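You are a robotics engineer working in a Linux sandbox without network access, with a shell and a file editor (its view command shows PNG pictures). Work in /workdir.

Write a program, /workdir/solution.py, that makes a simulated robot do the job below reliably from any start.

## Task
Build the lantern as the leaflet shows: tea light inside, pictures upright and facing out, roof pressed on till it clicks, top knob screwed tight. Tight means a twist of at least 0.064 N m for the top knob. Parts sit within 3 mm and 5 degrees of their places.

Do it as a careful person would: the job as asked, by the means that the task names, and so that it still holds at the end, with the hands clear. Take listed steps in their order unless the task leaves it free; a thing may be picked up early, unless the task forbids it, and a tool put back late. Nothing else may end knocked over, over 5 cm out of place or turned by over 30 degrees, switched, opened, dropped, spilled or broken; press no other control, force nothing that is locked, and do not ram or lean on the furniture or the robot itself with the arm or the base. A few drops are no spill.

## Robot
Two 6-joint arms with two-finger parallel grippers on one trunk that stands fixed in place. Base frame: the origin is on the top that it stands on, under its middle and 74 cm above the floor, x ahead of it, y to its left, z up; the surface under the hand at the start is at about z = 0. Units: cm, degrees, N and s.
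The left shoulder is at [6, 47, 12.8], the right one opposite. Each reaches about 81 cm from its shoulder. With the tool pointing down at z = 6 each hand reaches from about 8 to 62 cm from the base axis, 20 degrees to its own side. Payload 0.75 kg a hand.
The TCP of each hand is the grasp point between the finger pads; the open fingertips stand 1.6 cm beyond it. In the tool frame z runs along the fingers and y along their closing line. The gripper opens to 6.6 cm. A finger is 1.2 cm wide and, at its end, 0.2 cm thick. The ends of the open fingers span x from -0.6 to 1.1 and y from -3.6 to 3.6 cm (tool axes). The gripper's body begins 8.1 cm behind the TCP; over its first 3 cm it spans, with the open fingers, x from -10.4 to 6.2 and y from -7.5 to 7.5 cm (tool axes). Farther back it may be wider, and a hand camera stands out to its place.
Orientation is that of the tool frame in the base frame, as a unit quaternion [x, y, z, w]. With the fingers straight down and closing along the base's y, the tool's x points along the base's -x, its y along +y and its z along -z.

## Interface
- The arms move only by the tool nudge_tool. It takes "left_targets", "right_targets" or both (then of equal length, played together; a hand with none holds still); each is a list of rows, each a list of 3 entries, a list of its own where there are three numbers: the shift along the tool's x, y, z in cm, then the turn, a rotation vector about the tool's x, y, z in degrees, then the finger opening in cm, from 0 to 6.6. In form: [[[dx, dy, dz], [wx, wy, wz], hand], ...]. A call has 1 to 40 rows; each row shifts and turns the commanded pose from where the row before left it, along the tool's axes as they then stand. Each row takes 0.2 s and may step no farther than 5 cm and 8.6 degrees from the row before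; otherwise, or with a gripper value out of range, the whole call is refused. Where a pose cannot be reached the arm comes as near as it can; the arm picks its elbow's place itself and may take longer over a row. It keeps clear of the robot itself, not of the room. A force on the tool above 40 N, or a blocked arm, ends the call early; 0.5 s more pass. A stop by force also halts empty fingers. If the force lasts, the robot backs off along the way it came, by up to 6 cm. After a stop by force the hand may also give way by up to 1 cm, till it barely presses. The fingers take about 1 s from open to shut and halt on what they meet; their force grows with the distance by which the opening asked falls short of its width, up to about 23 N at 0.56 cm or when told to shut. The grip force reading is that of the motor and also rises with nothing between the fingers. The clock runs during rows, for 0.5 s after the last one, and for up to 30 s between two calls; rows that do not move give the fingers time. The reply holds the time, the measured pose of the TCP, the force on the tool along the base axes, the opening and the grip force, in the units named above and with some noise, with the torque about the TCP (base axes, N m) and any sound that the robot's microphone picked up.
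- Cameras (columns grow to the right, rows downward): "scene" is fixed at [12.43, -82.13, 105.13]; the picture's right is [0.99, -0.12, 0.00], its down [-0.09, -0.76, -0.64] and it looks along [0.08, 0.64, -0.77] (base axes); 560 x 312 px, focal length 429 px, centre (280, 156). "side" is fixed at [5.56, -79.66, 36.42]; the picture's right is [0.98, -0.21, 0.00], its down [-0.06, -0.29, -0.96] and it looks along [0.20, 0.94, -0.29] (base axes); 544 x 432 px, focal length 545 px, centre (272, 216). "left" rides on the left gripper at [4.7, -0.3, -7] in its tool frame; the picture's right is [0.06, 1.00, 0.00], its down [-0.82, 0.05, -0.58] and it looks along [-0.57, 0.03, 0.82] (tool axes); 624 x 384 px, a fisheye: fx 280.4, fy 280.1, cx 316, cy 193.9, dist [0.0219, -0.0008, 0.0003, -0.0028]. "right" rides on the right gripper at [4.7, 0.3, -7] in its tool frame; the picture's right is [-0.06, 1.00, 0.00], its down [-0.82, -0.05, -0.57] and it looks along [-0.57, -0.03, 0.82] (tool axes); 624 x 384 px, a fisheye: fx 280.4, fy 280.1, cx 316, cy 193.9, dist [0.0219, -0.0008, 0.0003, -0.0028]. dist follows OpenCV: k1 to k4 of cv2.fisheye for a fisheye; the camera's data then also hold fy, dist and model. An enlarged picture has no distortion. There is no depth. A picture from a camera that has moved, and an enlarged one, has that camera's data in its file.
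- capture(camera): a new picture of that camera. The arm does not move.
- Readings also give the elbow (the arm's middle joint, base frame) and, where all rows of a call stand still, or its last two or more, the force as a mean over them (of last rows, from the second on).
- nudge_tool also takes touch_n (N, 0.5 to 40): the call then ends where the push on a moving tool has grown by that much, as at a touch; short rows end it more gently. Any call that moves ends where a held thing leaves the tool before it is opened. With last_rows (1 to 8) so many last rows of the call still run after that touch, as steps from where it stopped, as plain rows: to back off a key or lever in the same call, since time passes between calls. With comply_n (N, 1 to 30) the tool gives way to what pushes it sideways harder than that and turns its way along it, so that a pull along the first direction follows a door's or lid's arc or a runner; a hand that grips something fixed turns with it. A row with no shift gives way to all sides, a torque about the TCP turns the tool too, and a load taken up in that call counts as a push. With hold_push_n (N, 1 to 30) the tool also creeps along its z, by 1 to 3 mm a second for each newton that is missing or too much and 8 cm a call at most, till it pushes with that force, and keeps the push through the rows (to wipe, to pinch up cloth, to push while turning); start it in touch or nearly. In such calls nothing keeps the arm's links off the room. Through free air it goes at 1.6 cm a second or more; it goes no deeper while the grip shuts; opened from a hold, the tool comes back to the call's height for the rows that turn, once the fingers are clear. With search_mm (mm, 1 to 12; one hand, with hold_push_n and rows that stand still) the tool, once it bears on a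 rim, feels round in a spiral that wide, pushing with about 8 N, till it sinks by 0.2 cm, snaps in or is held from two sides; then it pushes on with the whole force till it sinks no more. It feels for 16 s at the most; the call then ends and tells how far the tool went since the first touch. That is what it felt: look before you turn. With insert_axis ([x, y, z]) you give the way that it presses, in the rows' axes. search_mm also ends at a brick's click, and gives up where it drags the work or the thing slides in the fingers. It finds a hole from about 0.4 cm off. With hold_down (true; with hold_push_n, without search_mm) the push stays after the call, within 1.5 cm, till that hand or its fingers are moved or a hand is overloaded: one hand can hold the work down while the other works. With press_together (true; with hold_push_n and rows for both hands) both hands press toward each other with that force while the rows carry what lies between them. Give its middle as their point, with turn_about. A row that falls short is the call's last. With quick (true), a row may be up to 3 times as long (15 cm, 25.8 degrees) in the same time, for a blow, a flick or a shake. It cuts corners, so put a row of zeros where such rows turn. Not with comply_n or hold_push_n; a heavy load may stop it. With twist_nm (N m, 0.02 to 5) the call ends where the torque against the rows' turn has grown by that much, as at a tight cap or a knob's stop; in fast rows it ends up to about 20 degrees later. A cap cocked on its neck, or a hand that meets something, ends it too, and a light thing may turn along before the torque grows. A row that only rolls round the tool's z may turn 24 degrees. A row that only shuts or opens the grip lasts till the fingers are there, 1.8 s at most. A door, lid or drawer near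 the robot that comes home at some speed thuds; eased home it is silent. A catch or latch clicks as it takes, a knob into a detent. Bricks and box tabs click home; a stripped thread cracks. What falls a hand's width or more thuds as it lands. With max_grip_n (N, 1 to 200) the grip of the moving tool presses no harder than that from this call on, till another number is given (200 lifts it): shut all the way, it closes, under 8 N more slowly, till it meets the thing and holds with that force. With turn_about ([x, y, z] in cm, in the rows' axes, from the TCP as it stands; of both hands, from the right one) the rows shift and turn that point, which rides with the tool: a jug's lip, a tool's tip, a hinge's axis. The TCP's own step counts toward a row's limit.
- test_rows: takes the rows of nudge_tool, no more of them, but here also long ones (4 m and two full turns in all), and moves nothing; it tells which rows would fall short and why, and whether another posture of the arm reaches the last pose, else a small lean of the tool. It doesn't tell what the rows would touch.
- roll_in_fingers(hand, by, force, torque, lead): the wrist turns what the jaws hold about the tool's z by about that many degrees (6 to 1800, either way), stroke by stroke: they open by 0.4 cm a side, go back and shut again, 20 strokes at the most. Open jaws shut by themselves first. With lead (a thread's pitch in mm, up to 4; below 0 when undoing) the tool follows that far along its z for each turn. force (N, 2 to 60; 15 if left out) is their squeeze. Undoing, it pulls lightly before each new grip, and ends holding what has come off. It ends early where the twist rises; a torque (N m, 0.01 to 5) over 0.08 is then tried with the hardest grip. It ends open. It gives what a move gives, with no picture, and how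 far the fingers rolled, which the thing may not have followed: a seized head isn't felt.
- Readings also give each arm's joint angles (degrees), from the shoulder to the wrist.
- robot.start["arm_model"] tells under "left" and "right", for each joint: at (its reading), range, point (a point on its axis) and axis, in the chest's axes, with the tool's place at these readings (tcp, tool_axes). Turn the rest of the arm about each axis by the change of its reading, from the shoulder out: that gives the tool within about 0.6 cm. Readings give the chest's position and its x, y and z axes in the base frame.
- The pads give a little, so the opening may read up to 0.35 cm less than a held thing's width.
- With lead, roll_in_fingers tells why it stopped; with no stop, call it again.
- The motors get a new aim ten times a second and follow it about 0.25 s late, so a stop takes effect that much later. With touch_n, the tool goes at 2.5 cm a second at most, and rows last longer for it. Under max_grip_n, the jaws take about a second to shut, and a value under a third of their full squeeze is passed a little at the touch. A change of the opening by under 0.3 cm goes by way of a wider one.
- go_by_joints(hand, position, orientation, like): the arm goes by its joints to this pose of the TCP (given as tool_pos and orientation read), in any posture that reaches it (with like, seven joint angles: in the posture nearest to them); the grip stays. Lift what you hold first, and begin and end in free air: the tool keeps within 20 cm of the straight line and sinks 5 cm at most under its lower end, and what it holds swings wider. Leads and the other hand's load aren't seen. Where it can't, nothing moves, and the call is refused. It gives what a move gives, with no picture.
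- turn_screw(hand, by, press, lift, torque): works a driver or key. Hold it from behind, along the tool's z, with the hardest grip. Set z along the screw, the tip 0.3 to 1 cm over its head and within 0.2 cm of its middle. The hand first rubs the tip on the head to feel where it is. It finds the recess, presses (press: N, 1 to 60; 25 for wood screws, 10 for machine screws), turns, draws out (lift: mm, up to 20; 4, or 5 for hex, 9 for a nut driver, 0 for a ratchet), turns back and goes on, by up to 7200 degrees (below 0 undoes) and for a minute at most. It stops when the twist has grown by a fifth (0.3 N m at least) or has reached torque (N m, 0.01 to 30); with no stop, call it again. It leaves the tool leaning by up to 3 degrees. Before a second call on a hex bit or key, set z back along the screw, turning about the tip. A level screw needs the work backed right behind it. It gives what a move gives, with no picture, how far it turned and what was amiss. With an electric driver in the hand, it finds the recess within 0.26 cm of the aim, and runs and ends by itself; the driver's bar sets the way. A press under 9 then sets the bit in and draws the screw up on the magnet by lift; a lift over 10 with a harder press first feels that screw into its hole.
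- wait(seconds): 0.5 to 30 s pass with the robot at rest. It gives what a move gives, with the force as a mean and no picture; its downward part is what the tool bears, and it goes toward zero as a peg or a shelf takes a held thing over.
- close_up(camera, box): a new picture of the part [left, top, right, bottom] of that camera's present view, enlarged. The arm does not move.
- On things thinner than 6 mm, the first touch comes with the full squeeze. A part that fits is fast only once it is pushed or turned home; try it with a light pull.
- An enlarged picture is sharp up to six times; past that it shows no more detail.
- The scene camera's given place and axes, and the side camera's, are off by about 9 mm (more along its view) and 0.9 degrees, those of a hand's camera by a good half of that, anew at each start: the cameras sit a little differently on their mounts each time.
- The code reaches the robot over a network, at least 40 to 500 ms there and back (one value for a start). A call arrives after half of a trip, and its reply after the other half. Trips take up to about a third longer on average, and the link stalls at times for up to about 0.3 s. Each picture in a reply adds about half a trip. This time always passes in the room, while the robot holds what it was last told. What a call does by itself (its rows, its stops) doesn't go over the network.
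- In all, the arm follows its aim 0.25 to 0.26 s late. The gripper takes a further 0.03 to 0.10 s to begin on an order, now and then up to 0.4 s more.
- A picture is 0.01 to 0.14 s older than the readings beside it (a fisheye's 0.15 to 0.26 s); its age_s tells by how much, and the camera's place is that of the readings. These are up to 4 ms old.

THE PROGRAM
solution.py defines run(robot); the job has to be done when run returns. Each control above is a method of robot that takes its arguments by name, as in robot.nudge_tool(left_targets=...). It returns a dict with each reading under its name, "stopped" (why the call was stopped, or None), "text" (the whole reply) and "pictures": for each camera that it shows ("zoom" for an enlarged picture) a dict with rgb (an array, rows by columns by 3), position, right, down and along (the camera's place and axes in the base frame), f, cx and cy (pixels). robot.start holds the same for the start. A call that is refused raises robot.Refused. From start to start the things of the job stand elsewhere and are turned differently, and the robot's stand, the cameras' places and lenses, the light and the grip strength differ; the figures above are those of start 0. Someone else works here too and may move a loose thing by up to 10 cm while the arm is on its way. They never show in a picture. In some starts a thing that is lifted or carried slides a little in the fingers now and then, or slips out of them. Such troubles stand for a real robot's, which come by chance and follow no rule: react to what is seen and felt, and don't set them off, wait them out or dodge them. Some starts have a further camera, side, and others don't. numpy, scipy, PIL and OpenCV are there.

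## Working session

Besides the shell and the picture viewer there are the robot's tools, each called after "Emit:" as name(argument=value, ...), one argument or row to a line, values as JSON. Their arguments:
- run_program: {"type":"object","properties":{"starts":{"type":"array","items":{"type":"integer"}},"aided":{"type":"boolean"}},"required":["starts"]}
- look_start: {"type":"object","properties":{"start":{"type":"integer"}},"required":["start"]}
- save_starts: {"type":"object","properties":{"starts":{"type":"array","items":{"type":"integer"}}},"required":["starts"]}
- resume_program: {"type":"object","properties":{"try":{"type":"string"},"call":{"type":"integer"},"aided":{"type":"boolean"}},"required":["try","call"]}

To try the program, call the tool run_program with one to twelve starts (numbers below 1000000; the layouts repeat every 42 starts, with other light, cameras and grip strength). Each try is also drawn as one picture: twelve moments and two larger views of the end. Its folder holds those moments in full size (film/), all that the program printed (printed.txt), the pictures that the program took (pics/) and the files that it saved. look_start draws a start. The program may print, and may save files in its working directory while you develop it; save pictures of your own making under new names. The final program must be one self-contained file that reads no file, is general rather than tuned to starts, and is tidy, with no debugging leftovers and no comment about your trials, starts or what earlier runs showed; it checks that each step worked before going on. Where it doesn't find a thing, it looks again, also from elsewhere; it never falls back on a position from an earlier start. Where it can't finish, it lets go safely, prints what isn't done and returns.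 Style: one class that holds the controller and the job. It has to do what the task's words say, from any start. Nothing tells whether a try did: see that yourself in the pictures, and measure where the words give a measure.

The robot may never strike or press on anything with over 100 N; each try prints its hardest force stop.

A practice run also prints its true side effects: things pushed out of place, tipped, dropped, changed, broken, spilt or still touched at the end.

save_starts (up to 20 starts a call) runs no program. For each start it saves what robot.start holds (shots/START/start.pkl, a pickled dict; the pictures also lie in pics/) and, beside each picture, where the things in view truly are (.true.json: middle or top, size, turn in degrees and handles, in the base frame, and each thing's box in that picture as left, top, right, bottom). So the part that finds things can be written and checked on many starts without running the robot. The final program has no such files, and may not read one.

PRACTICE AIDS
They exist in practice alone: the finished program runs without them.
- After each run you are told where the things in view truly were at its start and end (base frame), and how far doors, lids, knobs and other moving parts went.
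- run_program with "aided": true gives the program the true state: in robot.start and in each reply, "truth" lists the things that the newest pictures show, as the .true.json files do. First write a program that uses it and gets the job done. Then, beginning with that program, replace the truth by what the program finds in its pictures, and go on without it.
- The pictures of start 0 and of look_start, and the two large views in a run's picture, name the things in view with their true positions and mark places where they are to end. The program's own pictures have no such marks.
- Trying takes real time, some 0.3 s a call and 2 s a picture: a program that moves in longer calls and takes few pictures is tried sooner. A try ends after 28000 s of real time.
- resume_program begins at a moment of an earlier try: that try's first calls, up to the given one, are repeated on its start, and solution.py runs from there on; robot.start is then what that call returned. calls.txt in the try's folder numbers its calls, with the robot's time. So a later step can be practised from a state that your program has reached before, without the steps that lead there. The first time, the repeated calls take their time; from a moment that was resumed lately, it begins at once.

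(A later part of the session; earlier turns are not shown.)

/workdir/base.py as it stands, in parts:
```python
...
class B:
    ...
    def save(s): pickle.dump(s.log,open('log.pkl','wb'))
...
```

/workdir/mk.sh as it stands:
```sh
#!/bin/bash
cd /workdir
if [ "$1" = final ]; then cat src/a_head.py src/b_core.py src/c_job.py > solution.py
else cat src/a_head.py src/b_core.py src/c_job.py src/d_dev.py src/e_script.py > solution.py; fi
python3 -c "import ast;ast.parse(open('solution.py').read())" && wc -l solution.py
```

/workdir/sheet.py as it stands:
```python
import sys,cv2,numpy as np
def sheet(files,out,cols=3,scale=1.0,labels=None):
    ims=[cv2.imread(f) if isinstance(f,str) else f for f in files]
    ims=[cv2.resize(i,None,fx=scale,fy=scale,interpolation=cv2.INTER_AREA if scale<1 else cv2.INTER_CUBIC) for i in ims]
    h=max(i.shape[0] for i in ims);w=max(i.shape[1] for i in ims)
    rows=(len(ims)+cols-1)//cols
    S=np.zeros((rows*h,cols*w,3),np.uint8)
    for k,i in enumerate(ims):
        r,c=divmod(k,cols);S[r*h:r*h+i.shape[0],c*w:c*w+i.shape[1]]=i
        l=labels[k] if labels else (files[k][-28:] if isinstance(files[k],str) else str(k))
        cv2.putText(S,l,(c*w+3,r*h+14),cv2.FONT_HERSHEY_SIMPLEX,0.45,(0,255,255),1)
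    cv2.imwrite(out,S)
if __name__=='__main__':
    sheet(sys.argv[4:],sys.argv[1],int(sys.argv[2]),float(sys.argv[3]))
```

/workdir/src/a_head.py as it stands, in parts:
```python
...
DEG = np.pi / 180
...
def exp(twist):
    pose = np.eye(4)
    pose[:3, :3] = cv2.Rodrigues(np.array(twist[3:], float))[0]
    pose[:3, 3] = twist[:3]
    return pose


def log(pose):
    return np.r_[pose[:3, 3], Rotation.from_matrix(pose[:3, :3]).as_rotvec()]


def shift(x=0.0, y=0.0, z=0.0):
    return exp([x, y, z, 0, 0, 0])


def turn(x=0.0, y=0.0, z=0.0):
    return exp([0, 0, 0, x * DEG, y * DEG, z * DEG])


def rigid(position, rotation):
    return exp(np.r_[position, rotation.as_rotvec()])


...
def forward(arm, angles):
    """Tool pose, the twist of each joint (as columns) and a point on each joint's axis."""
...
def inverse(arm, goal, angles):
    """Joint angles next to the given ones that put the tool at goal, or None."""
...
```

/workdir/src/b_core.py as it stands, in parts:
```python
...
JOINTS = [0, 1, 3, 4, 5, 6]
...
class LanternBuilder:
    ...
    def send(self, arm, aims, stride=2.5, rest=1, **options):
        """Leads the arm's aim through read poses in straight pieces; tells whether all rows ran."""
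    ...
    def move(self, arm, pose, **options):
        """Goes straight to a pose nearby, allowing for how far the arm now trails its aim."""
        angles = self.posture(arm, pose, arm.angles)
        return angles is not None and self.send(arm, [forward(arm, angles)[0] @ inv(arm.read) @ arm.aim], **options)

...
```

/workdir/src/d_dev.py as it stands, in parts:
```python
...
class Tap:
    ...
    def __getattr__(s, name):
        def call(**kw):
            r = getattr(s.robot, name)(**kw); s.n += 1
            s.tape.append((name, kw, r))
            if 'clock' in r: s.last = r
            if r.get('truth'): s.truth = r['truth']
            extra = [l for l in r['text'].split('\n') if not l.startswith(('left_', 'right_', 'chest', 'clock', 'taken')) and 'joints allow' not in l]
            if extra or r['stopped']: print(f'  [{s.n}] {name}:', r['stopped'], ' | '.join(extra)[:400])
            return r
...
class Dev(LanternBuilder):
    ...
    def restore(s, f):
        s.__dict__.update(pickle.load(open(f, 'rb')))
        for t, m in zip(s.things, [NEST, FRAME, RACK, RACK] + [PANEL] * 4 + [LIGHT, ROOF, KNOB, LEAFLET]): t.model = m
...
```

```bash
cd /workdir && sed -i "s/ and 'joints allow' not in l\]/ and 'joints allow' not in l and 'of its own' not in l]/" src/d_dev.py; head -40 runs/012_start0/printed.txt | grep -v 'of its own' | cut -c1-170; python3 sheet.py tmp/a.png 4 0.7 $(ls runs/012_start0/ov/*.jpg | sed -n '1,4p;7,10p')
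```

```text
plan left [  28.19   24.56    0.41   -0.3    -0.09 -179.89] [  0.     0.65   7.96 127.28 127.28  -0.  ] [ 0.    3.83  1.78  0.    0.   90.  ]
vantage [ 87.84  -1.94 112.06 -35.96  45.53  62.65] 0.07972598075866699
   m[19] l f739 rack      ok sup 0.84 n 29 chi 3 [ 0.23  0.03  0.2  -0.16 -0.25  0.39]
   m[19] l f739 panel     ok sup 0.98 n 28 chi 6 [-0.05 -0.02 -0.14  0.3  -0.15  0.27]
   m[22] l f604 rack      ok sup 0.96 n 32 chi 1 [ 0.1   0.01  0.09 -0.1  -0.18  0.11]
   m[22] l f604 panel     ok sup 0.92 n 48 chi 3 [ 0.04 -0.03 -0.07  0.11 -0.26  0.19]
grasped [26] off [21.18 -5.08 -1.36  0.37 -0.1  90.03] lag [-0.07  0.11 -0.28] F [1.2, 0.1, 2.2] open 0.19
in hand [  -0.65   -0.      7.96 -127.28 -127.28    0.  ] [  -0.58    0.      7.84 -127.19 -127.3    -0.15]
   m[29] r f457 frame     ok sup 0.83 n 525 chi 3 [ 0.32 -0.12 -0.03  0.08  0.15 -0.15]
   m[29] r f457 nest      ok sup 0.91 n 103 chi 2 [-0.03 -0.03 -0.02 -0.03 -0.16 -0.09]
   m[29] r f457 panel     ok sup 0.56 n 47 chi 3 [-0.24 -0.36  0.36 -0.03  0.28  0.88]
   m[30] l f1191 frame     ok sup 0.89 n 117 chi 23 [-0.22  0.03  0.55 -0.18  0.8  -0.28]
   m[30] l f1191 nest      ok sup 0.70 n 18 chi 4 [-0.   -0.06 -0.03 -0.05  0.01  0.05]
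   m[30] l f1191 panel     ok sup 0.89 n 23 chi 10 [-0.08  0.16  0.07 -0.83 -0.15 -0.01]
hover [30] off [ 0.06 -0.44 10.71 -1.44 -0.24  0.79] lag [ 0.17 -0.39  0.06] F [-3.6, 9.7, -4.2] open 0.19
      truth picture panel [24.9, 3.9, 16.4] -179.0 1
b1 [31] off [-0.43 -0.05  9.51 -0.1   0.39 -0.13] lag [ 0.1  -0.01 -0.44] F [0.2, -0.3, 3.4] open 0.19
   m[32] r f477 frame     ok sup 0.84 n 525 chi 1 [ 0.03  0.    0.01  0.03 -0.07 -0.02]
   m[32] r f477 nest      ok sup 0.89 n 108 chi 2 [ 0.01  0.01 -0.01  0.04 -0.19 -0.04]
   m[32] r f477 panel     ok sup 0.58 n 48 chi 1 [-0.01 -0.04  0.02  0.22  0.07  0.03]
   m[33] l f1187 frame     ok sup 0.90 n 118 chi 9 [-0.04 -0.    0.07  0.06  0.4   0.14]
   m[33] l f1187 nest      ok sup 0.53 n 20 chi 2 [-0.   -0.03 -0.01 -0.03  0.01  0.08]
   m[33] l f1187 panel     ok sup 0.97 n 27 chi 2 [ 0.    0.01 -0.01  0.34  0.36 -0.01]
w1 [33] off [-0.43 -0.08  9.52  0.35  0.75 -0.18] lag [ 0.1  -0.01 -0.44] F [0.2, -0.3, 3.4] open 0.19
      truth picture panel [24.6, 3.4, 15.2] 180.0 1
== checkpoint hover call 33 clock 69.8
b [34] off [-0.03 -0.11  8.39  0.27 -0.06  0.09] lag [-0.06  0.04 -0.12] F [2.0, -4.3, 3.5] open 0.19
b [35] off [-0.01 -0.1   8.37  0.26 -0.17  0.2 ] lag [-0.2   0.07  0.12] F [2.6, -6.1, 2.2] open 0.19
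b [36] off [ 0.06 -0.02  8.29  0.15 -0.4  -0.03] lag [-0.24  0.06  0.35] F [4.3, -7.6, 1.0] open 0.19
b [37] off [ 0.12  0.08  8.17  0.03 -0.62 -0.03] lag [-0.17  0.03  0.61] F [5.8, -11.9, 2.6] open 0.19
b [38] off [ 0.06  0.03  8.14 -0.07 -0.39 -0.04] lag [-0.13  0.03  0.79] F [3.9, -10.3, 1.8] open 0.19
b [39] off [-0.08  0.08  8.31 -0.18  0.07 -0.05] lag [-0.03  0.1   0.81] F [2.2, -6.3, -1.1] open 0.19
b [40] off [-0.04 -0.07  8.34 -0.17  0.06 -0.04] lag [-0.08  0.13  0.79] F [1.2, -4.5, -2.0] open 0.19
b [41] off [-0.04 -0.05  8.37 -0.05  0.17 -0.05] lag [-0.12  0.15  0.74] F [2.4, -6.9, -1.2] open 0.19
```

View /workdir/tmp/a.png

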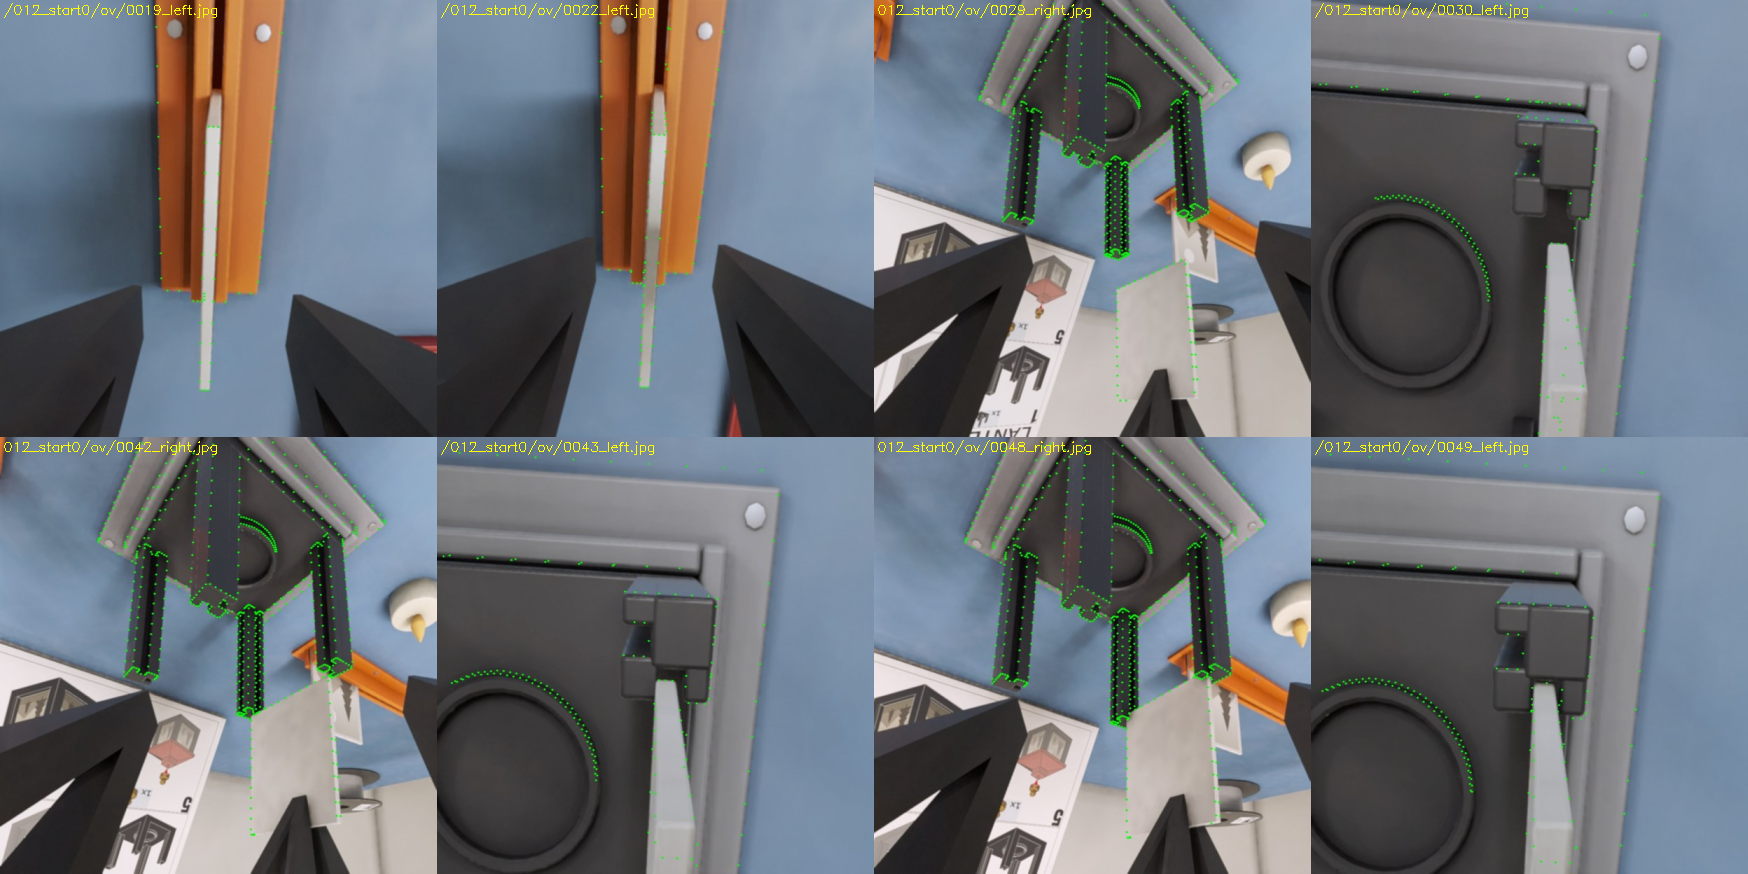

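```bash
cd /workdir && cat > lib.py <<'EOF'
import sys
src=''.join(open(f'/workdir/src/{f}.py').read() for f in('a_head','b_core','c_job','d_dev'))
exec(src)
def load(ck):
    s=Dev.__new__(Dev);s.restore(ck);return s
def joints(run,ck,h,lo=0,hi=9999):
    tape=pickle.load(open(f'runs/{run}/tape.pkl','rb'));s=load(ck);arm=s.arms[h=='right'];aim=arm.aim;n=int(os.environ.get('N0',0));qa=arm.angles;prev=None
    for name,kw,r in tape[1:]:
        n+=1
        if name!='nudge_tool' or h+'_targets' not in kw: continue
        for d,w,g in kw[h+'_targets']: aim=aim@exp(np.r_[d,np.array(w)*DEG])
        read=rigid(r[h+'_tool_pos'],Rotation.from_quat(r[h+'_orientation']));q=inverse(arm,read,np.array(r[h+'_joint angles'])[JOINTS]*DEG);qa=inverse(arm,aim,q)
        if prev is not None and lo<=n<=hi: print(n,len(kw[h+'_targets']),'daim',(qa-prev[0])/DEG,'dq',(q-prev[1])/DEG,'q-aim',(q-qa)/DEG)
        prev=qa,q
    print(q/DEG)
EOF
N0=16 python3 -c "
from lib import *
joints('012_start0','runs/011_start0/ck_survey.pkl','left')"
```

```text
20 3 daim [-0.28  2.51  3.45  0.11 -5.67  0.73] dq [-0.03  2.74  2.98 -0.07 -5.28  1.05] q-aim [-0.   -0.49 -0.46  0.13  0.33 -0.35]
21 2 daim [-0.22 -0.27  0.54  0.18 -0.4  -0.36] dq [-0.14 -0.06  0.6   0.01 -0.53  0.  ] q-aim [ 0.07 -0.28 -0.41 -0.04  0.2   0.01]
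23 2 daim [-0.32  1.98  2.67  0.37 -4.84 -0.5 ] dq [-0.18  1.86  2.5   0.21 -4.7  -0.24] q-aim [ 0.22 -0.4  -0.58 -0.2   0.34  0.27]
24 2 daim [-0.12  0.08  0.23  0.17 -0.13 -0.27] dq [-0.17  0.07  0.46  0.28 -0.3  -0.32] q-aim [ 0.18 -0.42 -0.35 -0.09  0.17  0.22]
25 2 daim [ 0.04  0.01 -0.23 -0.11  0.18  0.04] dq [-0.01 -0.    0.02  0.   -0.02 -0.01] q-aim [ 0.12 -0.42 -0.1   0.02 -0.03  0.16]
26 3 daim [ 0.  0. -0. -0.  0.  0.] dq [-0.08  0.04 -0.02  0.   -0.01 -0.08] q-aim [ 0.05 -0.39 -0.12  0.02 -0.04  0.08]
27 5 daim [ 0.   -3.02 -3.86 -0.04  6.88  0.08] dq [ 0.01 -2.34 -3.14 -0.24  6.62  0.32] q-aim [ 0.05  0.3   0.6  -0.18 -0.3   0.32]
28 21 daim [ 23.49  25.1  -51.29  -0.41  25.34 -66.4 ] dq [ 23.6   23.84 -50.29  -0.6   25.04 -66.43] q-aim [ 0.16 -0.96  1.6  -0.38 -0.61  0.29]
31 2 daim [-0.3  -0.03  3.24  1.43 -2.92 -1.06] dq [-0.21  0.51  1.45  1.45 -2.12 -1.08] q-aim [ 0.25 -0.42 -0.2  -0.36  0.2   0.27]
34 2 daim [ 0.25 -0.33  2.06 -0.59 -1.15  0.43] dq [ 0.01 -0.02  2.19 -0.4  -1.48  0.28] q-aim [ 0.02 -0.11 -0.06 -0.17 -0.13  0.12]
35 2 daim [ 0.25 -0.31  0.05 -0.23  0.11  0.17] dq [ 0.03  0.07 -0.08 -0.04  0.11  0.15] q-aim [-0.2   0.28 -0.19  0.01 -0.13  0.1 ]
36 2 daim [ 0.22 -0.37  0.31 -0.19 -0.18  0.02] dq [ 0.17 -0.03  0.2  -0.19 -0.01 -0.05] q-aim [-0.25  0.62 -0.29  0.01  0.04  0.03]
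37 2 daim [ 0.05 -0.34  0.29 -0.   -0.37  0.07] dq [ 0.19 -0.01  0.26 -0.19 -0.08  0.19] q-aim [-0.1   0.95 -0.32 -0.18  0.32  0.15]
38 2 daim [-0.15 -0.33  0.22  0.19 -0.48 -0.12] dq [-0.02 -0.1   0.19 -0.02 -0.35 -0.03] q-aim [ 0.03  1.19 -0.35 -0.39  0.45  0.25]
39 2 daim [-0.13 -0.23  0.02  0.21 -0.13 -0.09] dq [ 0.08 -0.26  0.08  0.06 -0.3   0.08] q-aim [ 0.24  1.15 -0.28 -0.55  0.28  0.42]
40 2 daim [-0.21  0.04 -0.08  0.15  0.17 -0.17] dq [-0.19  0.04 -0.12  0.01  0.09 -0.19] q-aim [ 0.27  1.16 -0.32 -0.69  0.2   0.4 ]
41 2 daim [-0.02 -0.    0.04  0.13  0.08  0.02] dq [-0.07 -0.07  0.06  0.15 -0.05 -0.08] q-aim [ 0.22  1.09 -0.31 -0.67  0.07  0.3 ]
44 2 daim [ 0.12  0.04  0.07 -0.18  0.14  0.13] dq [ 0.04 -0.09 -0.01  0.13  0.4   0.16] q-aim [ 0.14  0.95 -0.39 -0.36  0.33  0.33]
45 2 daim [ 0.08  0.13  0.19 -0.31 -0.37 -0.04] dq [-0.    0.06  0.02 -0.47 -0.15 -0.1 ] q-aim [ 0.06  0.89 -0.55 -0.52  0.56  0.27]
46 2 daim [ 0.08  0.07  0.16  0.15 -0.23  0.06] dq [ 0.01 -0.01  0.26  0.44 -0.45  0.09] q-aim [ 0.    0.8  -0.45 -0.23  0.34  0.31]
47 5 daim [ 0.07  0.15  1.13 -0.3  -1.09 -0.02] dq [-0.01 -0.14  1.33 -0.06 -1.34 -0.05] q-aim [-0.07  0.51 -0.25  0.02  0.09  0.27]
[67.27 20.95 72.31  2.29 84.8  70.16]
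```

```bash
cd /workdir && cat > src/e_script.py <<'EOF'
RESUME = ('/workdir/runs/012_start0/ck_hover.pkl', 33)
def script(s):
    arm = s.arms[0]; out = []
    s.move(arm, shift(z=4) @ arm.pose); s.move(arm, shift(z=-1) @ arm.pose)
    q = inverse(arm, arm.aim, arm.angles)
    def go(q, zero=False):
        s.send(arm, [] if zero else [forward(arm, q)[0]], rest=1 if zero else 0); out.append(np.r_[q, arm.angles])
    for i in range(8): go(q, True)
    for i in range(15): q = q + 1e-6; go(q)
    for j, d in ((0, .06), (1, .15), (2, .1), (3, .1), (4, .1)):
        for sg in [1] * 14 + [-1] * 24 + [1] * 10:
            q = q + np.eye(6)[j] * sg * d * DEG; go(q)
    np.save('sys.npy', np.array(out))
EOF
./mk.sh; cat > plot.py <<'EOF'
import numpy as np,cv2
def plot(rows,out,W=1600,H=200):
    ims=[]
    for title,curves in rows:
        im=np.full((H,W,3),255,np.uint8);lo=min(np.min(c) for c in curves);hi=max(np.max(c) for c in curves)+1e-9
        for c,col in zip(curves,((200,0,0),(0,0,220),(0,150,0),(0,0,0))):
            p=np.c_[np.linspace(5,W-5,len(c)),H-8-(np.array(c)-lo)/(hi-lo)*(H-16)].astype(np.int32);cv2.polylines(im,[p],False,col,1,cv2.LINE_AA)
            for u in p:cv2.circle(im,tuple(int(a) for a in u),1,col,-1)
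        cv2.putText(im,f'{title} [{lo:.2f},{hi:.2f}]',(5,14),0,.5,(0,0,0));im[-1]=0;ims.append(im)
    cv2.imwrite(out,np.concatenate(ims))
EOF
```

```text
990 solution.py
```

Emit:
resume_program(
  try="012_start0",
  call=33,
)

```text
start 0: the program ran to its end; ended at 272 s after 265 calls; force stops 0; side effects: ln panel0 is still touched; picture: runs/013_start0/film.png
truly, at the start (base frame, cm): electric tea light middle [20.2, 13.3, 2.0], turned -21.0 degrees; picture panel middle [29.5, 25.0, 4.4], turned -90.0 degrees; picture panel middle [29.5, 15.0, 4.4], turned -90.0 degrees; picture panel middle [29.5, -15.0, 4.4], turned -90.0 degrees; picture panel middle [29.5, -25.0, 4.4], turned -90.0 degrees; lantern roof middle [19.6, 35.7, 2.8], turned -87.0 degrees; top knob middle [21.4, -32.0, 1.7], turned -175.0 degrees; lantern frame middle [24.5, 0.0, 5.1], turned -90.0 degrees; leaflet middle [56.3, -7.1, 13.3], turned -93.0 degrees
truly, at the end (base frame, cm): electric tea light middle [20.2, 13.3, 2.0], turned -21.0 degrees; picture panel middle [24.7, 3.4, 17.6], turned 180.0 degrees; picture panel middle [29.5, 15.0, 4.4], turned -90.0 degrees; picture panel middle [29.5, -15.0, 4.4], turned -90.0 degrees; picture panel middle [29.5, -25.0, 4.4], turned -90.0 degrees; lantern roof middle [19.6, 35.7, 2.8], turned -87.0 degrees; top knob middle [21.4, -32.0, 1.7], turned -175.0 degrees; lantern frame middle [24.5, 0.0, 5.1], turned -90.0 degrees; leaflet middle [56.3, -7.1, 13.3], turned -93.0 degrees
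calls 298 pictures 0 cpu 1 clock 271.8
```

```bash
cd /workdir && python3 -c "
from plot import *
d=np.degrees(np.load('runs/013_start0/sys.npy'));d=d-np.r_[d[0,:6],d[0,:6]]
plot([(f'j{j}',[d[:,j],d[:,6+j]]) for j in range(6)],'tmp/a.png')"
```

```text
(no output)
```

View /workdir/tmp/a.png

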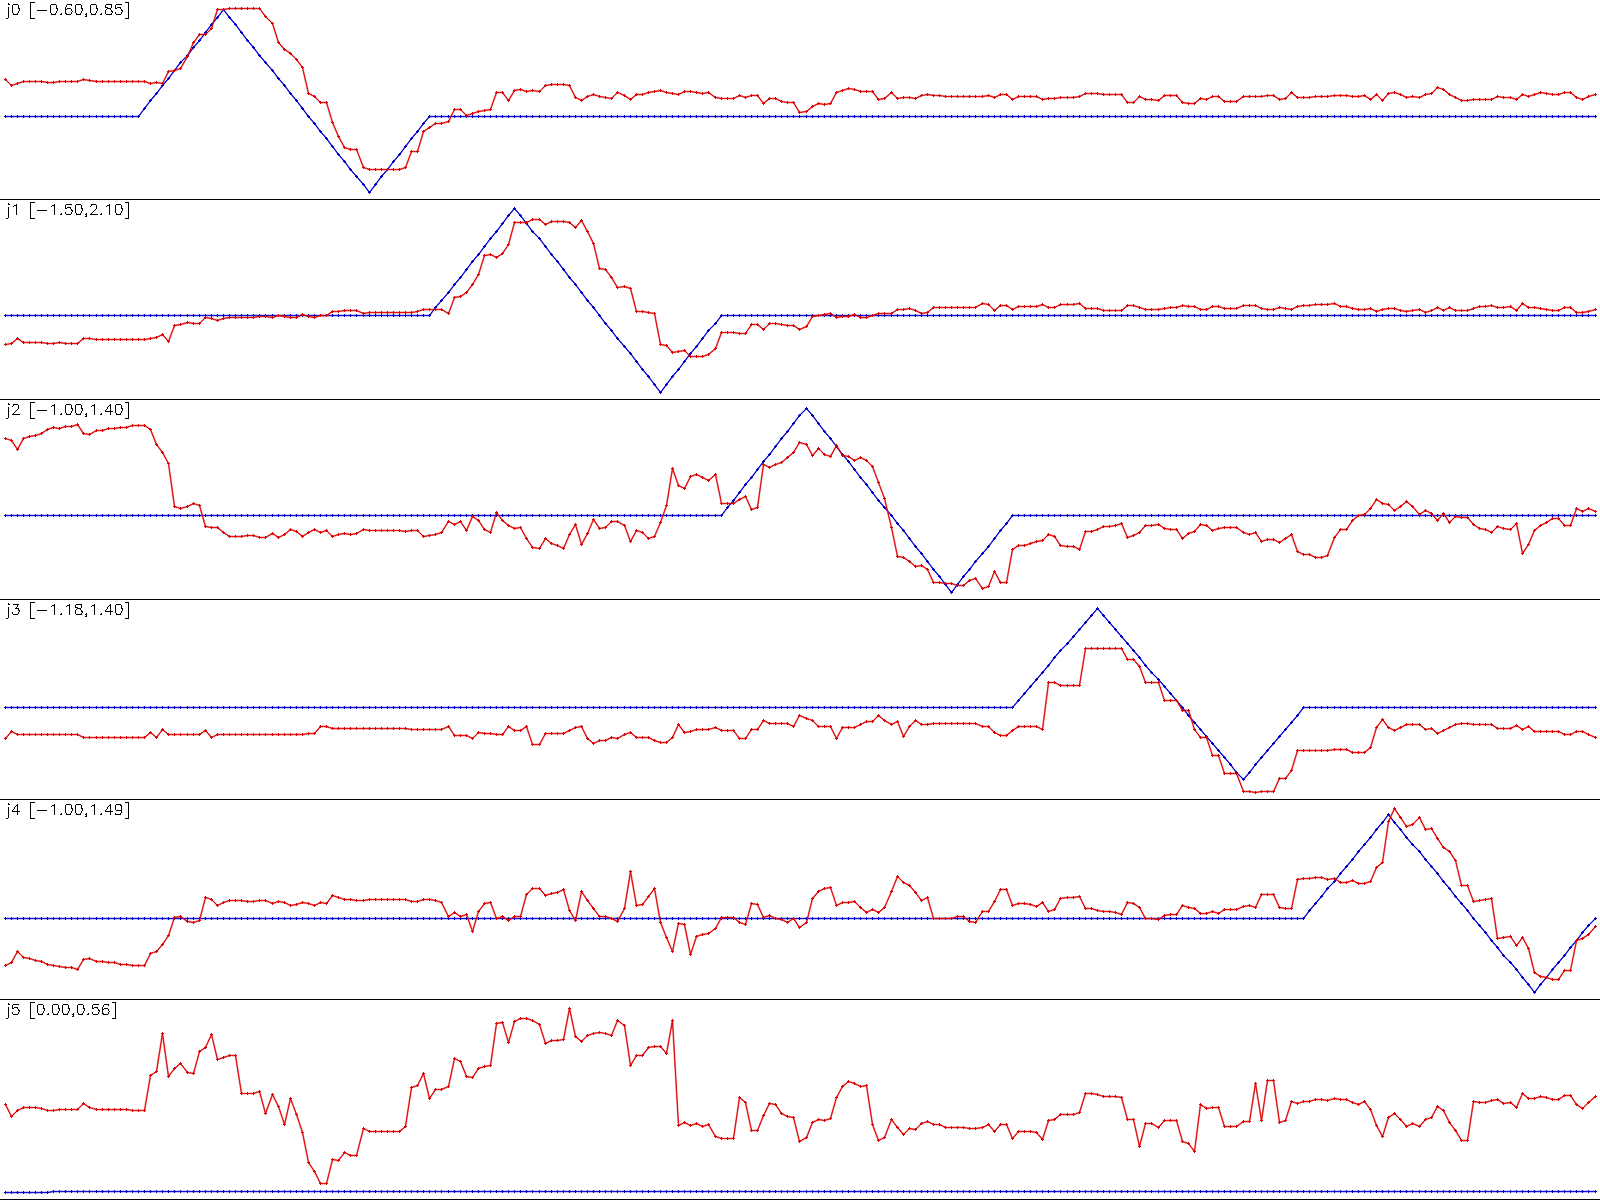

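```bash
cd /workdir && python3 -c "
from lib import *
from plot import *
s=load('runs/012_start0/ck_hover.pkl');arm=s.arms[0]
d=np.load('runs/013_start0/sys.npy');A=[forward(arm,q[:6])[0] for q in d];B=[forward(arm,q[6:])[0] for q in d]
az=np.degrees(np.arctan2(A[0][1,3]-47,A[0][0,3]-6));F=turn(z=az)
def f(T):
    return np.r_[(inv(F)@T)[:3,3]-(inv(F)@A[0])[:3,3],log(inv(F)@T@inv(A[0])@F)[3:]/DEG]
a=np.array([f(T) for T in A]);b=np.array([f(T) for T in B])
plot([(n,[a[:,j],b[:,j]]) for j,n in enumerate(['rad','tan','z','rrad','rtan','rz'])],'tmp/a.png')
t=pickle.load(open('runs/013_start0/tape.pkl','rb'));print(t[30][2]['text']);print([round(y[2]['clock']-x[2]['clock'],1) for x,y in zip(t[5:60],t[6:61])])"
```

```text
clock: 93.4
left_tool_pos: [23.43, 3.19, 21.49]
left_orientation: [-0.022, 0.999, -0.024, -0.017]
left_wrist_force: [-3.6, 11.4, -6.0]
left_wrist_torque: [-0.23, -0.17, 0.01]
left_opening: 0.21
left_finger_force: 23.2
left_joint angles: [67.1, 21.8, 0.0, 62.5, 2.9, 93.9, 69.8]
left_elbow: [12.81, 31.78, 38.43]
right_tool_pos: [16.13, -5.14, 16.98]
right_orientation: [-0.365, 0.871, 0.123, 0.306]
right_wrist_force: [-0.5, 0.1, 0.4]
right_wrist_torque: [0.01, 0.03, -0.02]
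right_opening: 6.59
right_finger_force: 0.1
right_joint angles: [87.8, -1.8, 0.0, 112.1, -36.3, 45.8, 62.4]
right_elbow: [6.26, -42.33, 42.81]
left joints allow a turn about the tool's z of: [240.0, -100.0]
chest position: [0.01, 0.0, 12.77]
chest axes: [[1.0, 0.0, 0.0], [0.0, 1.0, 0.0], [0.0, 0.0, 1.0]]
[0.7, 0.8, 0.7, 0.8, 0.7, 0.8, 0.8, 0.7, 0.8, 0.7, 0.8, 0.7, 0.8, 0.8, 0.7, 0.8, 0.7, 0.8, 0.7, 0.8, 0.7, 0.8, 0.8, 0.8, 0.8, 0.7, 0.8, 0.8, 0.7, 0.8, 0.7, 0.8, 0.7, 0.8, 0.7, 0.8, 0.8, 0.7, 0.8, 0.7, 0.8, 0.7, 0.8, 0.8, 0.7, 0.8, 0.7, 0.8, 0.7, 0.8, 0.7, 0.8, 0.8, 0.7, 0.8]
```

View /workdir/tmp/a.png

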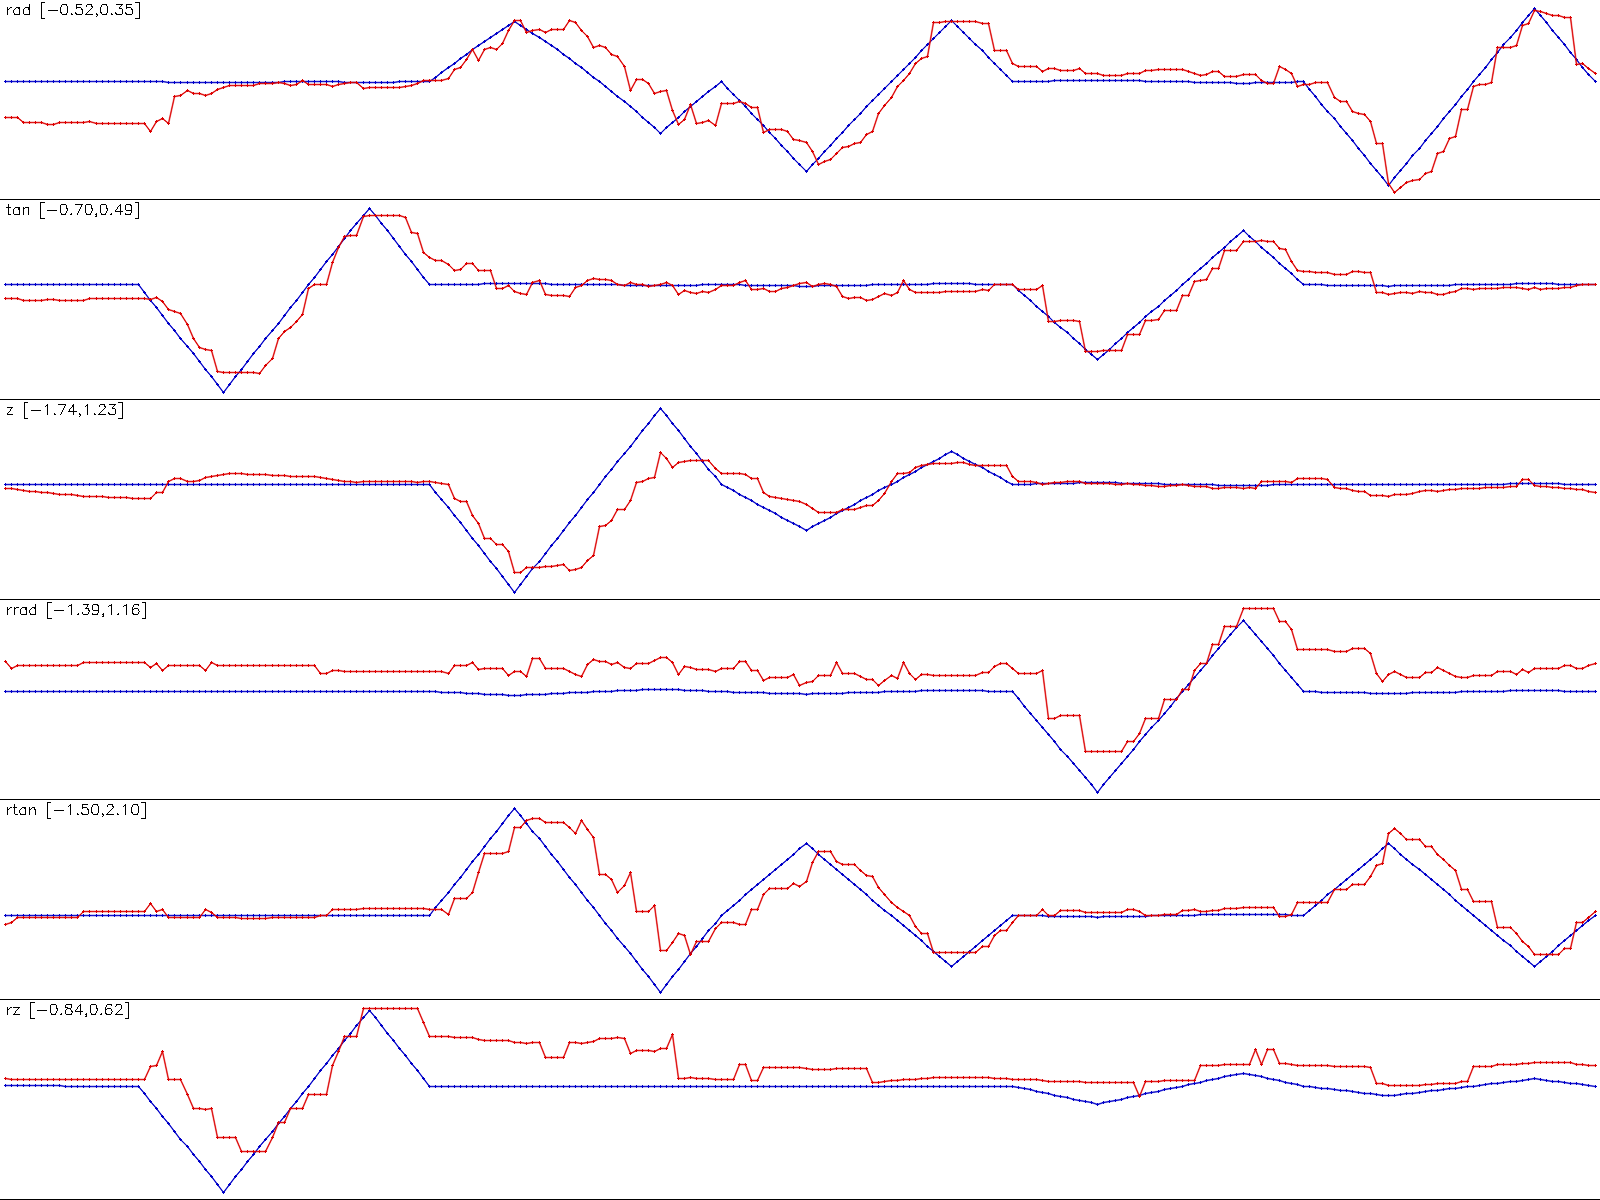

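```bash
cd /workdir && python3 -c "
import pickle,cv2,numpy as np
from sheet import sheet
t=pickle.load(open('runs/012_start0/tape.pkl','rb'))
P=[r['pictures']['zoom'] for n,k,r in t if n=='close_up']
g=lambda p:(255*(p['rgb'][...,::-1]/255.)**.6).astype(np.uint8)
sheet([cv2.resize(g(P[5])[60:400,200:540],None,fx=2.2,fy=2.2,interpolation=cv2.INTER_CUBIC),cv2.resize(g(P[9])[60:400,130:470],None,fx=2.2,fy=2.2,interpolation=cv2.INTER_CUBIC)],'tmp/a.png',2)"
```

```text
(no output)
```

View /workdir/tmp/a.png

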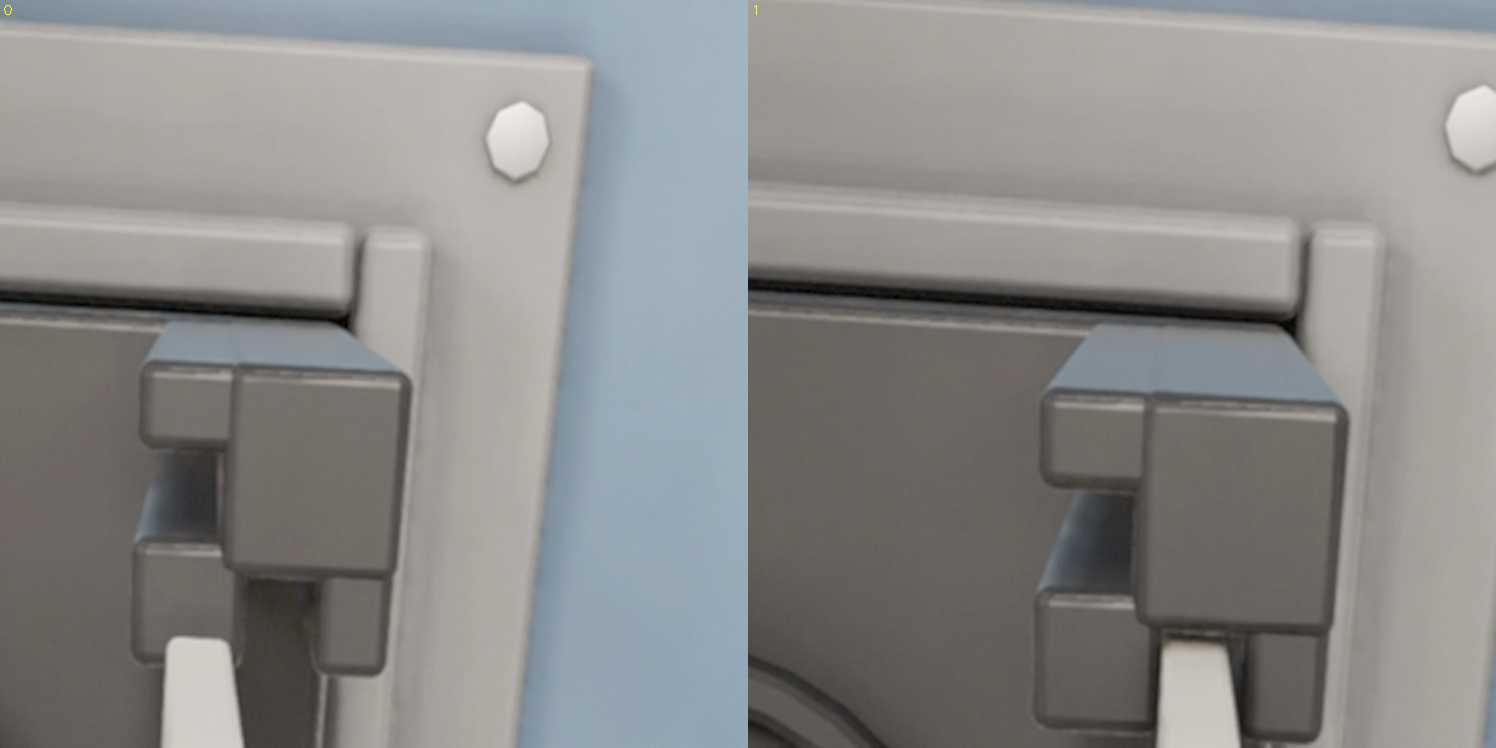

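```bash
cd /workdir && cat > src/e_script.py <<'EOF'
RESUME = ('/workdir/runs/012_start0/ck_hover.pkl', 33)
def script(s):
    arm = s.arms[0]; rng = np.random.default_rng(0)
    base = shift(z=4) @ arm.aim; tip = shift(z=8)
    def err(goal): 
        e = log(inv(goal @ tip) @ arm.read @ tip); return '(%5.2f %5.2f %5.2f|%4.1f)' % (*e[:3], e[5] / DEG)
    def wig(goal, amp, n, d): return [shift(*(amp * (-1) ** i * np.array(d))) @ goal for i in range(n)] + [goal]
    def fade(goal, amp, n, d, hold=1): return [shift(*(amp * (1 - i / n) * (-1) ** i * np.array(d))) @ goal for i in range(n) for _ in range(hold)] + [goal]
    def spiral(goal, amp, n): return [shift(*(amp * (1 - i / n) * np.array([np.cos(i * 1.2), np.sin(i * 1.2), 1.5 * np.cos(i * 0.9)]))) @ goal for i in range(n)] + [goal]
    tests = {'w.02x10': lambda g: wig(g, .02, 10, [1, 0, 0]), 'w.06x1': lambda g: wig(g, .06, 1, [1, 0, 0]), 'w.06x10': lambda g: wig(g, .06, 10, [1, 0, 0]), 'wz.15x10': lambda g: wig(g, .15, 10, [0, 0, 1]),
             'f.4x8': lambda g: fade(g, .4, 8, [.7, .7, 1]), 'f.4x6x2': lambda g: fade(g, .4, 6, [.7, .7, 1], 2), 'sp.3': lambda g: spiral(g, .3, 20)}
    for name, f in tests.items():
        for off in ([1, 1, 2], [-1, -1, 2], [1, -1, -1]):
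            goal = shift(*rng.normal(0, .3, 3)) @ base
            s.send(arm, [shift(*off) @ goal @ turn(*rng.normal(0, 2, 3)), goal]); line = [err(goal)]
            for k in range(4): s.send(arm, f(goal), rest=0); line.append(err(goal))
            print(name.ljust(9), *line)
EOF
./mk.sh
```

```text
994 solution.py
```

Emit:
resume_program(
  try="012_start0",
  call=33,
)

```text
start 0: the program ran to its end; ended at 330 s after 105 calls; force stops 0; side effects: ln panel0 is still touched; picture: runs/014_start0/film.png
truly, at the start (base frame, cm): electric tea light middle [20.2, 13.3, 2.0], turned -21.0 degrees; picture panel middle [29.5, 25.0, 4.4], turned -90.0 degrees; picture panel middle [29.5, 15.0, 4.4], turned -90.0 degrees; picture panel middle [29.5, -15.0, 4.4], turned -90.0 degrees; picture panel middle [29.5, -25.0, 4.4], turned -90.0 degrees; lantern roof middle [19.6, 35.7, 2.8], turned -87.0 degrees; top knob middle [21.4, -32.0, 1.7], turned -175.0 degrees; lantern frame middle [24.5, 0.0, 5.1], turned -90.0 degrees; leaflet middle [56.3, -7.1, 13.3], turned -93.0 degrees
truly, at the end (base frame, cm): electric tea light middle [20.2, 13.3, 2.0], turned -21.0 degrees; picture panel middle [24.8, 3.7, 18.3], turned -180.0 degrees; picture panel middle [29.5, 15.0, 4.4], turned -90.0 degrees; picture panel middle [29.5, -15.0, 4.4], turned -90.0 degrees; picture panel middle [29.5, -25.0, 4.4], turned -90.0 degrees; lantern roof middle [19.6, 35.7, 2.8], turned -87.0 degrees; top knob middle [21.4, -32.0, 1.7], turned -175.0 degrees; lantern frame middle [24.5, 0.0, 5.1], turned -90.0 degrees; leaflet middle [56.3, -7.1, 13.3], turned -93.0 degrees
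-0.2) (-0.22  0.06  0.55|-0.2)
w.06x1    ( 0.03  0.14 -0.27|-0.1) ( 0.05  0.14 -0.20|-0.1) ( 0.05  0.13 -0.20|-0.1) ( 0.04  0.14 -0.15|-0.1) ( 0.04  0.13 -0.16|-0.1)
w.06x1    ( 0.02  0.09  0.75|-0.2) ( 0.02  0.10  0.75|-0.1) ( 0.02  0.10  0.73|-0.1) ( 0.02  0.09  0.71|-0.1) ( 0.02  0.11  0.67|-0.1)
w.06x1    ( 0.15  0.07  0.87|-0.1) ( 0.15  0.16  0.84|-0.1) ( 0.16  0.12  0.69|-0.1) ( 0.16  0.09  0.62|-0.1) ( 0.12  0.04  0.46|-0.1)
w.06x10   (-0.12  0.15 -0.14| 0.0) (-0.10  0.17 -0.10| 0.0) (-0.11  0.10 -0.12| 0.0) (-0.05  0.08 -0.10| 0.0) (-0.03  0.08 -0.10| 0.0)
w.06x10   ( 0.15  0.06  0.75| 0.2) ( 0.05  0.09  0.67| 0.1) ( 0.03  0.01  0.46|-0.0) ( 0.04 -0.01  0.41|-0.0) ( 0.04 -0.00  0.38|-0.0)
w.06x10   (-0.20  0.15  0.71|-0.1) (-0.19  0.14  0.67|-0.4) (-0.17  0.15  0.61|-0.4) (-0.16  0.14  0.57|-0.2) (-0.14  0.17  0.58|-0.2)
wz.15x10  (-0.09  0.05 -0.31| 0.0) (-0.09  0.14 -0.08|-0.1) (-0.09  0.18 -0.03|-0.1) (-0.08  0.12 -0.11| 0.0) (-0.10  0.08 -0.03| 0.0)
wz.15x10  ( 0.07 -0.11  0.75|-0.4) ( 0.09  0.02  0.74|-0.3) ( 0.09  0.02  0.76|-0.2) ( 0.10  0.07  0.74|-0.3) ( 0.02  0.10  0.74|-0.2)
wz.15x10  ( 0.05  0.00  0.70|-0.1) ( 0.02  0.06  0.74|-0.4) ( 0.06  0.08  0.57|-0.4) ( 0.03  0.03  0.48|-0.2) ( 0.02 -0.02  0.47|-0.4)
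f.4x8     ( 0.06  0.03  0.61|-0.2) ( 0.06  0.05  0.47|-0.2) ( 0.09  0.05  0.58|-0.4) ( 0.09  0.01  0.51|-0.4) ( 0.01  0.04  0.43|-0.3)
f.4x8     ( 0.09  0.09  0.78|-0.1) ( 0.03  0.12  0.69|-0.1) ( 0.06  0.03  0.58|-0.2) ( 0.07  0.04  0.55|-0.2) ( 0.04  0.13  0.68|-0.2)
f.4x8     (-0.21  0.18  0.31| 0.2) ( 0.02  0.00  0.05|-0.3) ( 0.02 -0.01  0.10|-0.3) ( 0.02  0.09  0.32|-0.3) ( 0.08  0.10  0.15|-0.3)
f.4x6x2   ( 0.12  0.14  0.71|-0.0) ( 0.20  0.07  0.37|-0.2) ( 0.12  0.00  0.32|-0.2) ( 0.15  0.05  0.28|-0.2) ( 0.15  0.05  0.30|-0.2)
f.4x6x2   ( 0.11 -0.02  0.68|-0.1) ( 0.05  0.07  0.71|-0.2) ( 0.07  0.08  0.60|-0.2) ( 0.18  0.09  0.52|-0.1) ( 0.15  0.12  0.73|-0.1)
f.4x6x2   ( 0.01  0.04  1.04|-0.0) (-0.04  0.10  0.87|-0.2) ( 0.00  0.14  0.94|-0.2) ( 0.01  0.08  0.87|-0.1) ( 0.10  0.19  0.86|-0.1)
sp.3      ( 0.04  0.15  0.58| 0.2) ( 0.08  0.12  0.32| 0.1) (-0.03  0.09  0.32| 0.1) ( 0.03  0.03  0.15| 0.1) ( 0.10  0.08  0.15| 0.2)
sp.3      ( 0.23  0.03  0.55| 0.1) ( 0.08  0.03  0.44| 0.0) ( 0.12  0.04  0.57| 0.0) ( 0.10  0.05  0.37| 0.0) ( 0.15  0.02  0.24| 0.1)
sp.3      ( 0.27 -0.00  0.85|-0.2) ( 0.12  0.13  0.65|-0.4) ( 0.10  0.07  0.50|-0.2) ( 0.09  0.03  0.29|-0.2) ( 0.07 -0.00  0.13|-0.2)
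calls 138 pictures 0 cpu 1 clock 330.2
```

```bash
cd /workdir && head -8 runs/014_start0/printed.txt
```

```text
w.02x10   (-0.19  0.08 -0.48| 0.1) (-0.19  0.02 -0.17| 0.0) (-0.17  0.02 -0.16|-0.2) (-0.16  0.03 -0.14|-0.2) (-0.14  0.04 -0.11|-0.2)
w.02x10   (-0.21 -0.15  0.75|-0.1) (-0.11  0.07  0.66|-0.1) (-0.10  0.08  0.61|-0.1) (-0.13  0.06  0.54|-0.2) (-0.13  0.05  0.52|-0.2)
w.02x10   (-0.28  0.05  0.75|-0.2) (-0.26  0.04  0.70|-0.2) (-0.25  0.04  0.67|-0.2) (-0.23  0.04  0.62|-0.2) (-0.22  0.06  0.55|-0.2)
w.06x1    ( 0.03  0.14 -0.27|-0.1) ( 0.05  0.14 -0.20|-0.1) ( 0.05  0.13 -0.20|-0.1) ( 0.04  0.14 -0.15|-0.1) ( 0.04  0.13 -0.16|-0.1)
w.06x1    ( 0.02  0.09  0.75|-0.2) ( 0.02  0.10  0.75|-0.1) ( 0.02  0.10  0.73|-0.1) ( 0.02  0.09  0.71|-0.1) ( 0.02  0.11  0.67|-0.1)
w.06x1    ( 0.15  0.07  0.87|-0.1) ( 0.15  0.16  0.84|-0.1) ( 0.16  0.12  0.69|-0.1) ( 0.16  0.09  0.62|-0.1) ( 0.12  0.04  0.46|-0.1)
w.06x10   (-0.12  0.15 -0.14| 0.0) (-0.10  0.17 -0.10| 0.0) (-0.11  0.10 -0.12| 0.0) (-0.05  0.08 -0.10| 0.0) (-0.03  0.08 -0.10| 0.0)
w.06x10   ( 0.15  0.06  0.75| 0.2) ( 0.05  0.09  0.67| 0.1) ( 0.03  0.01  0.46|-0.0) ( 0.04 -0.01  0.41|-0.0) ( 0.04 -0.00  0.38|-0.0)
```

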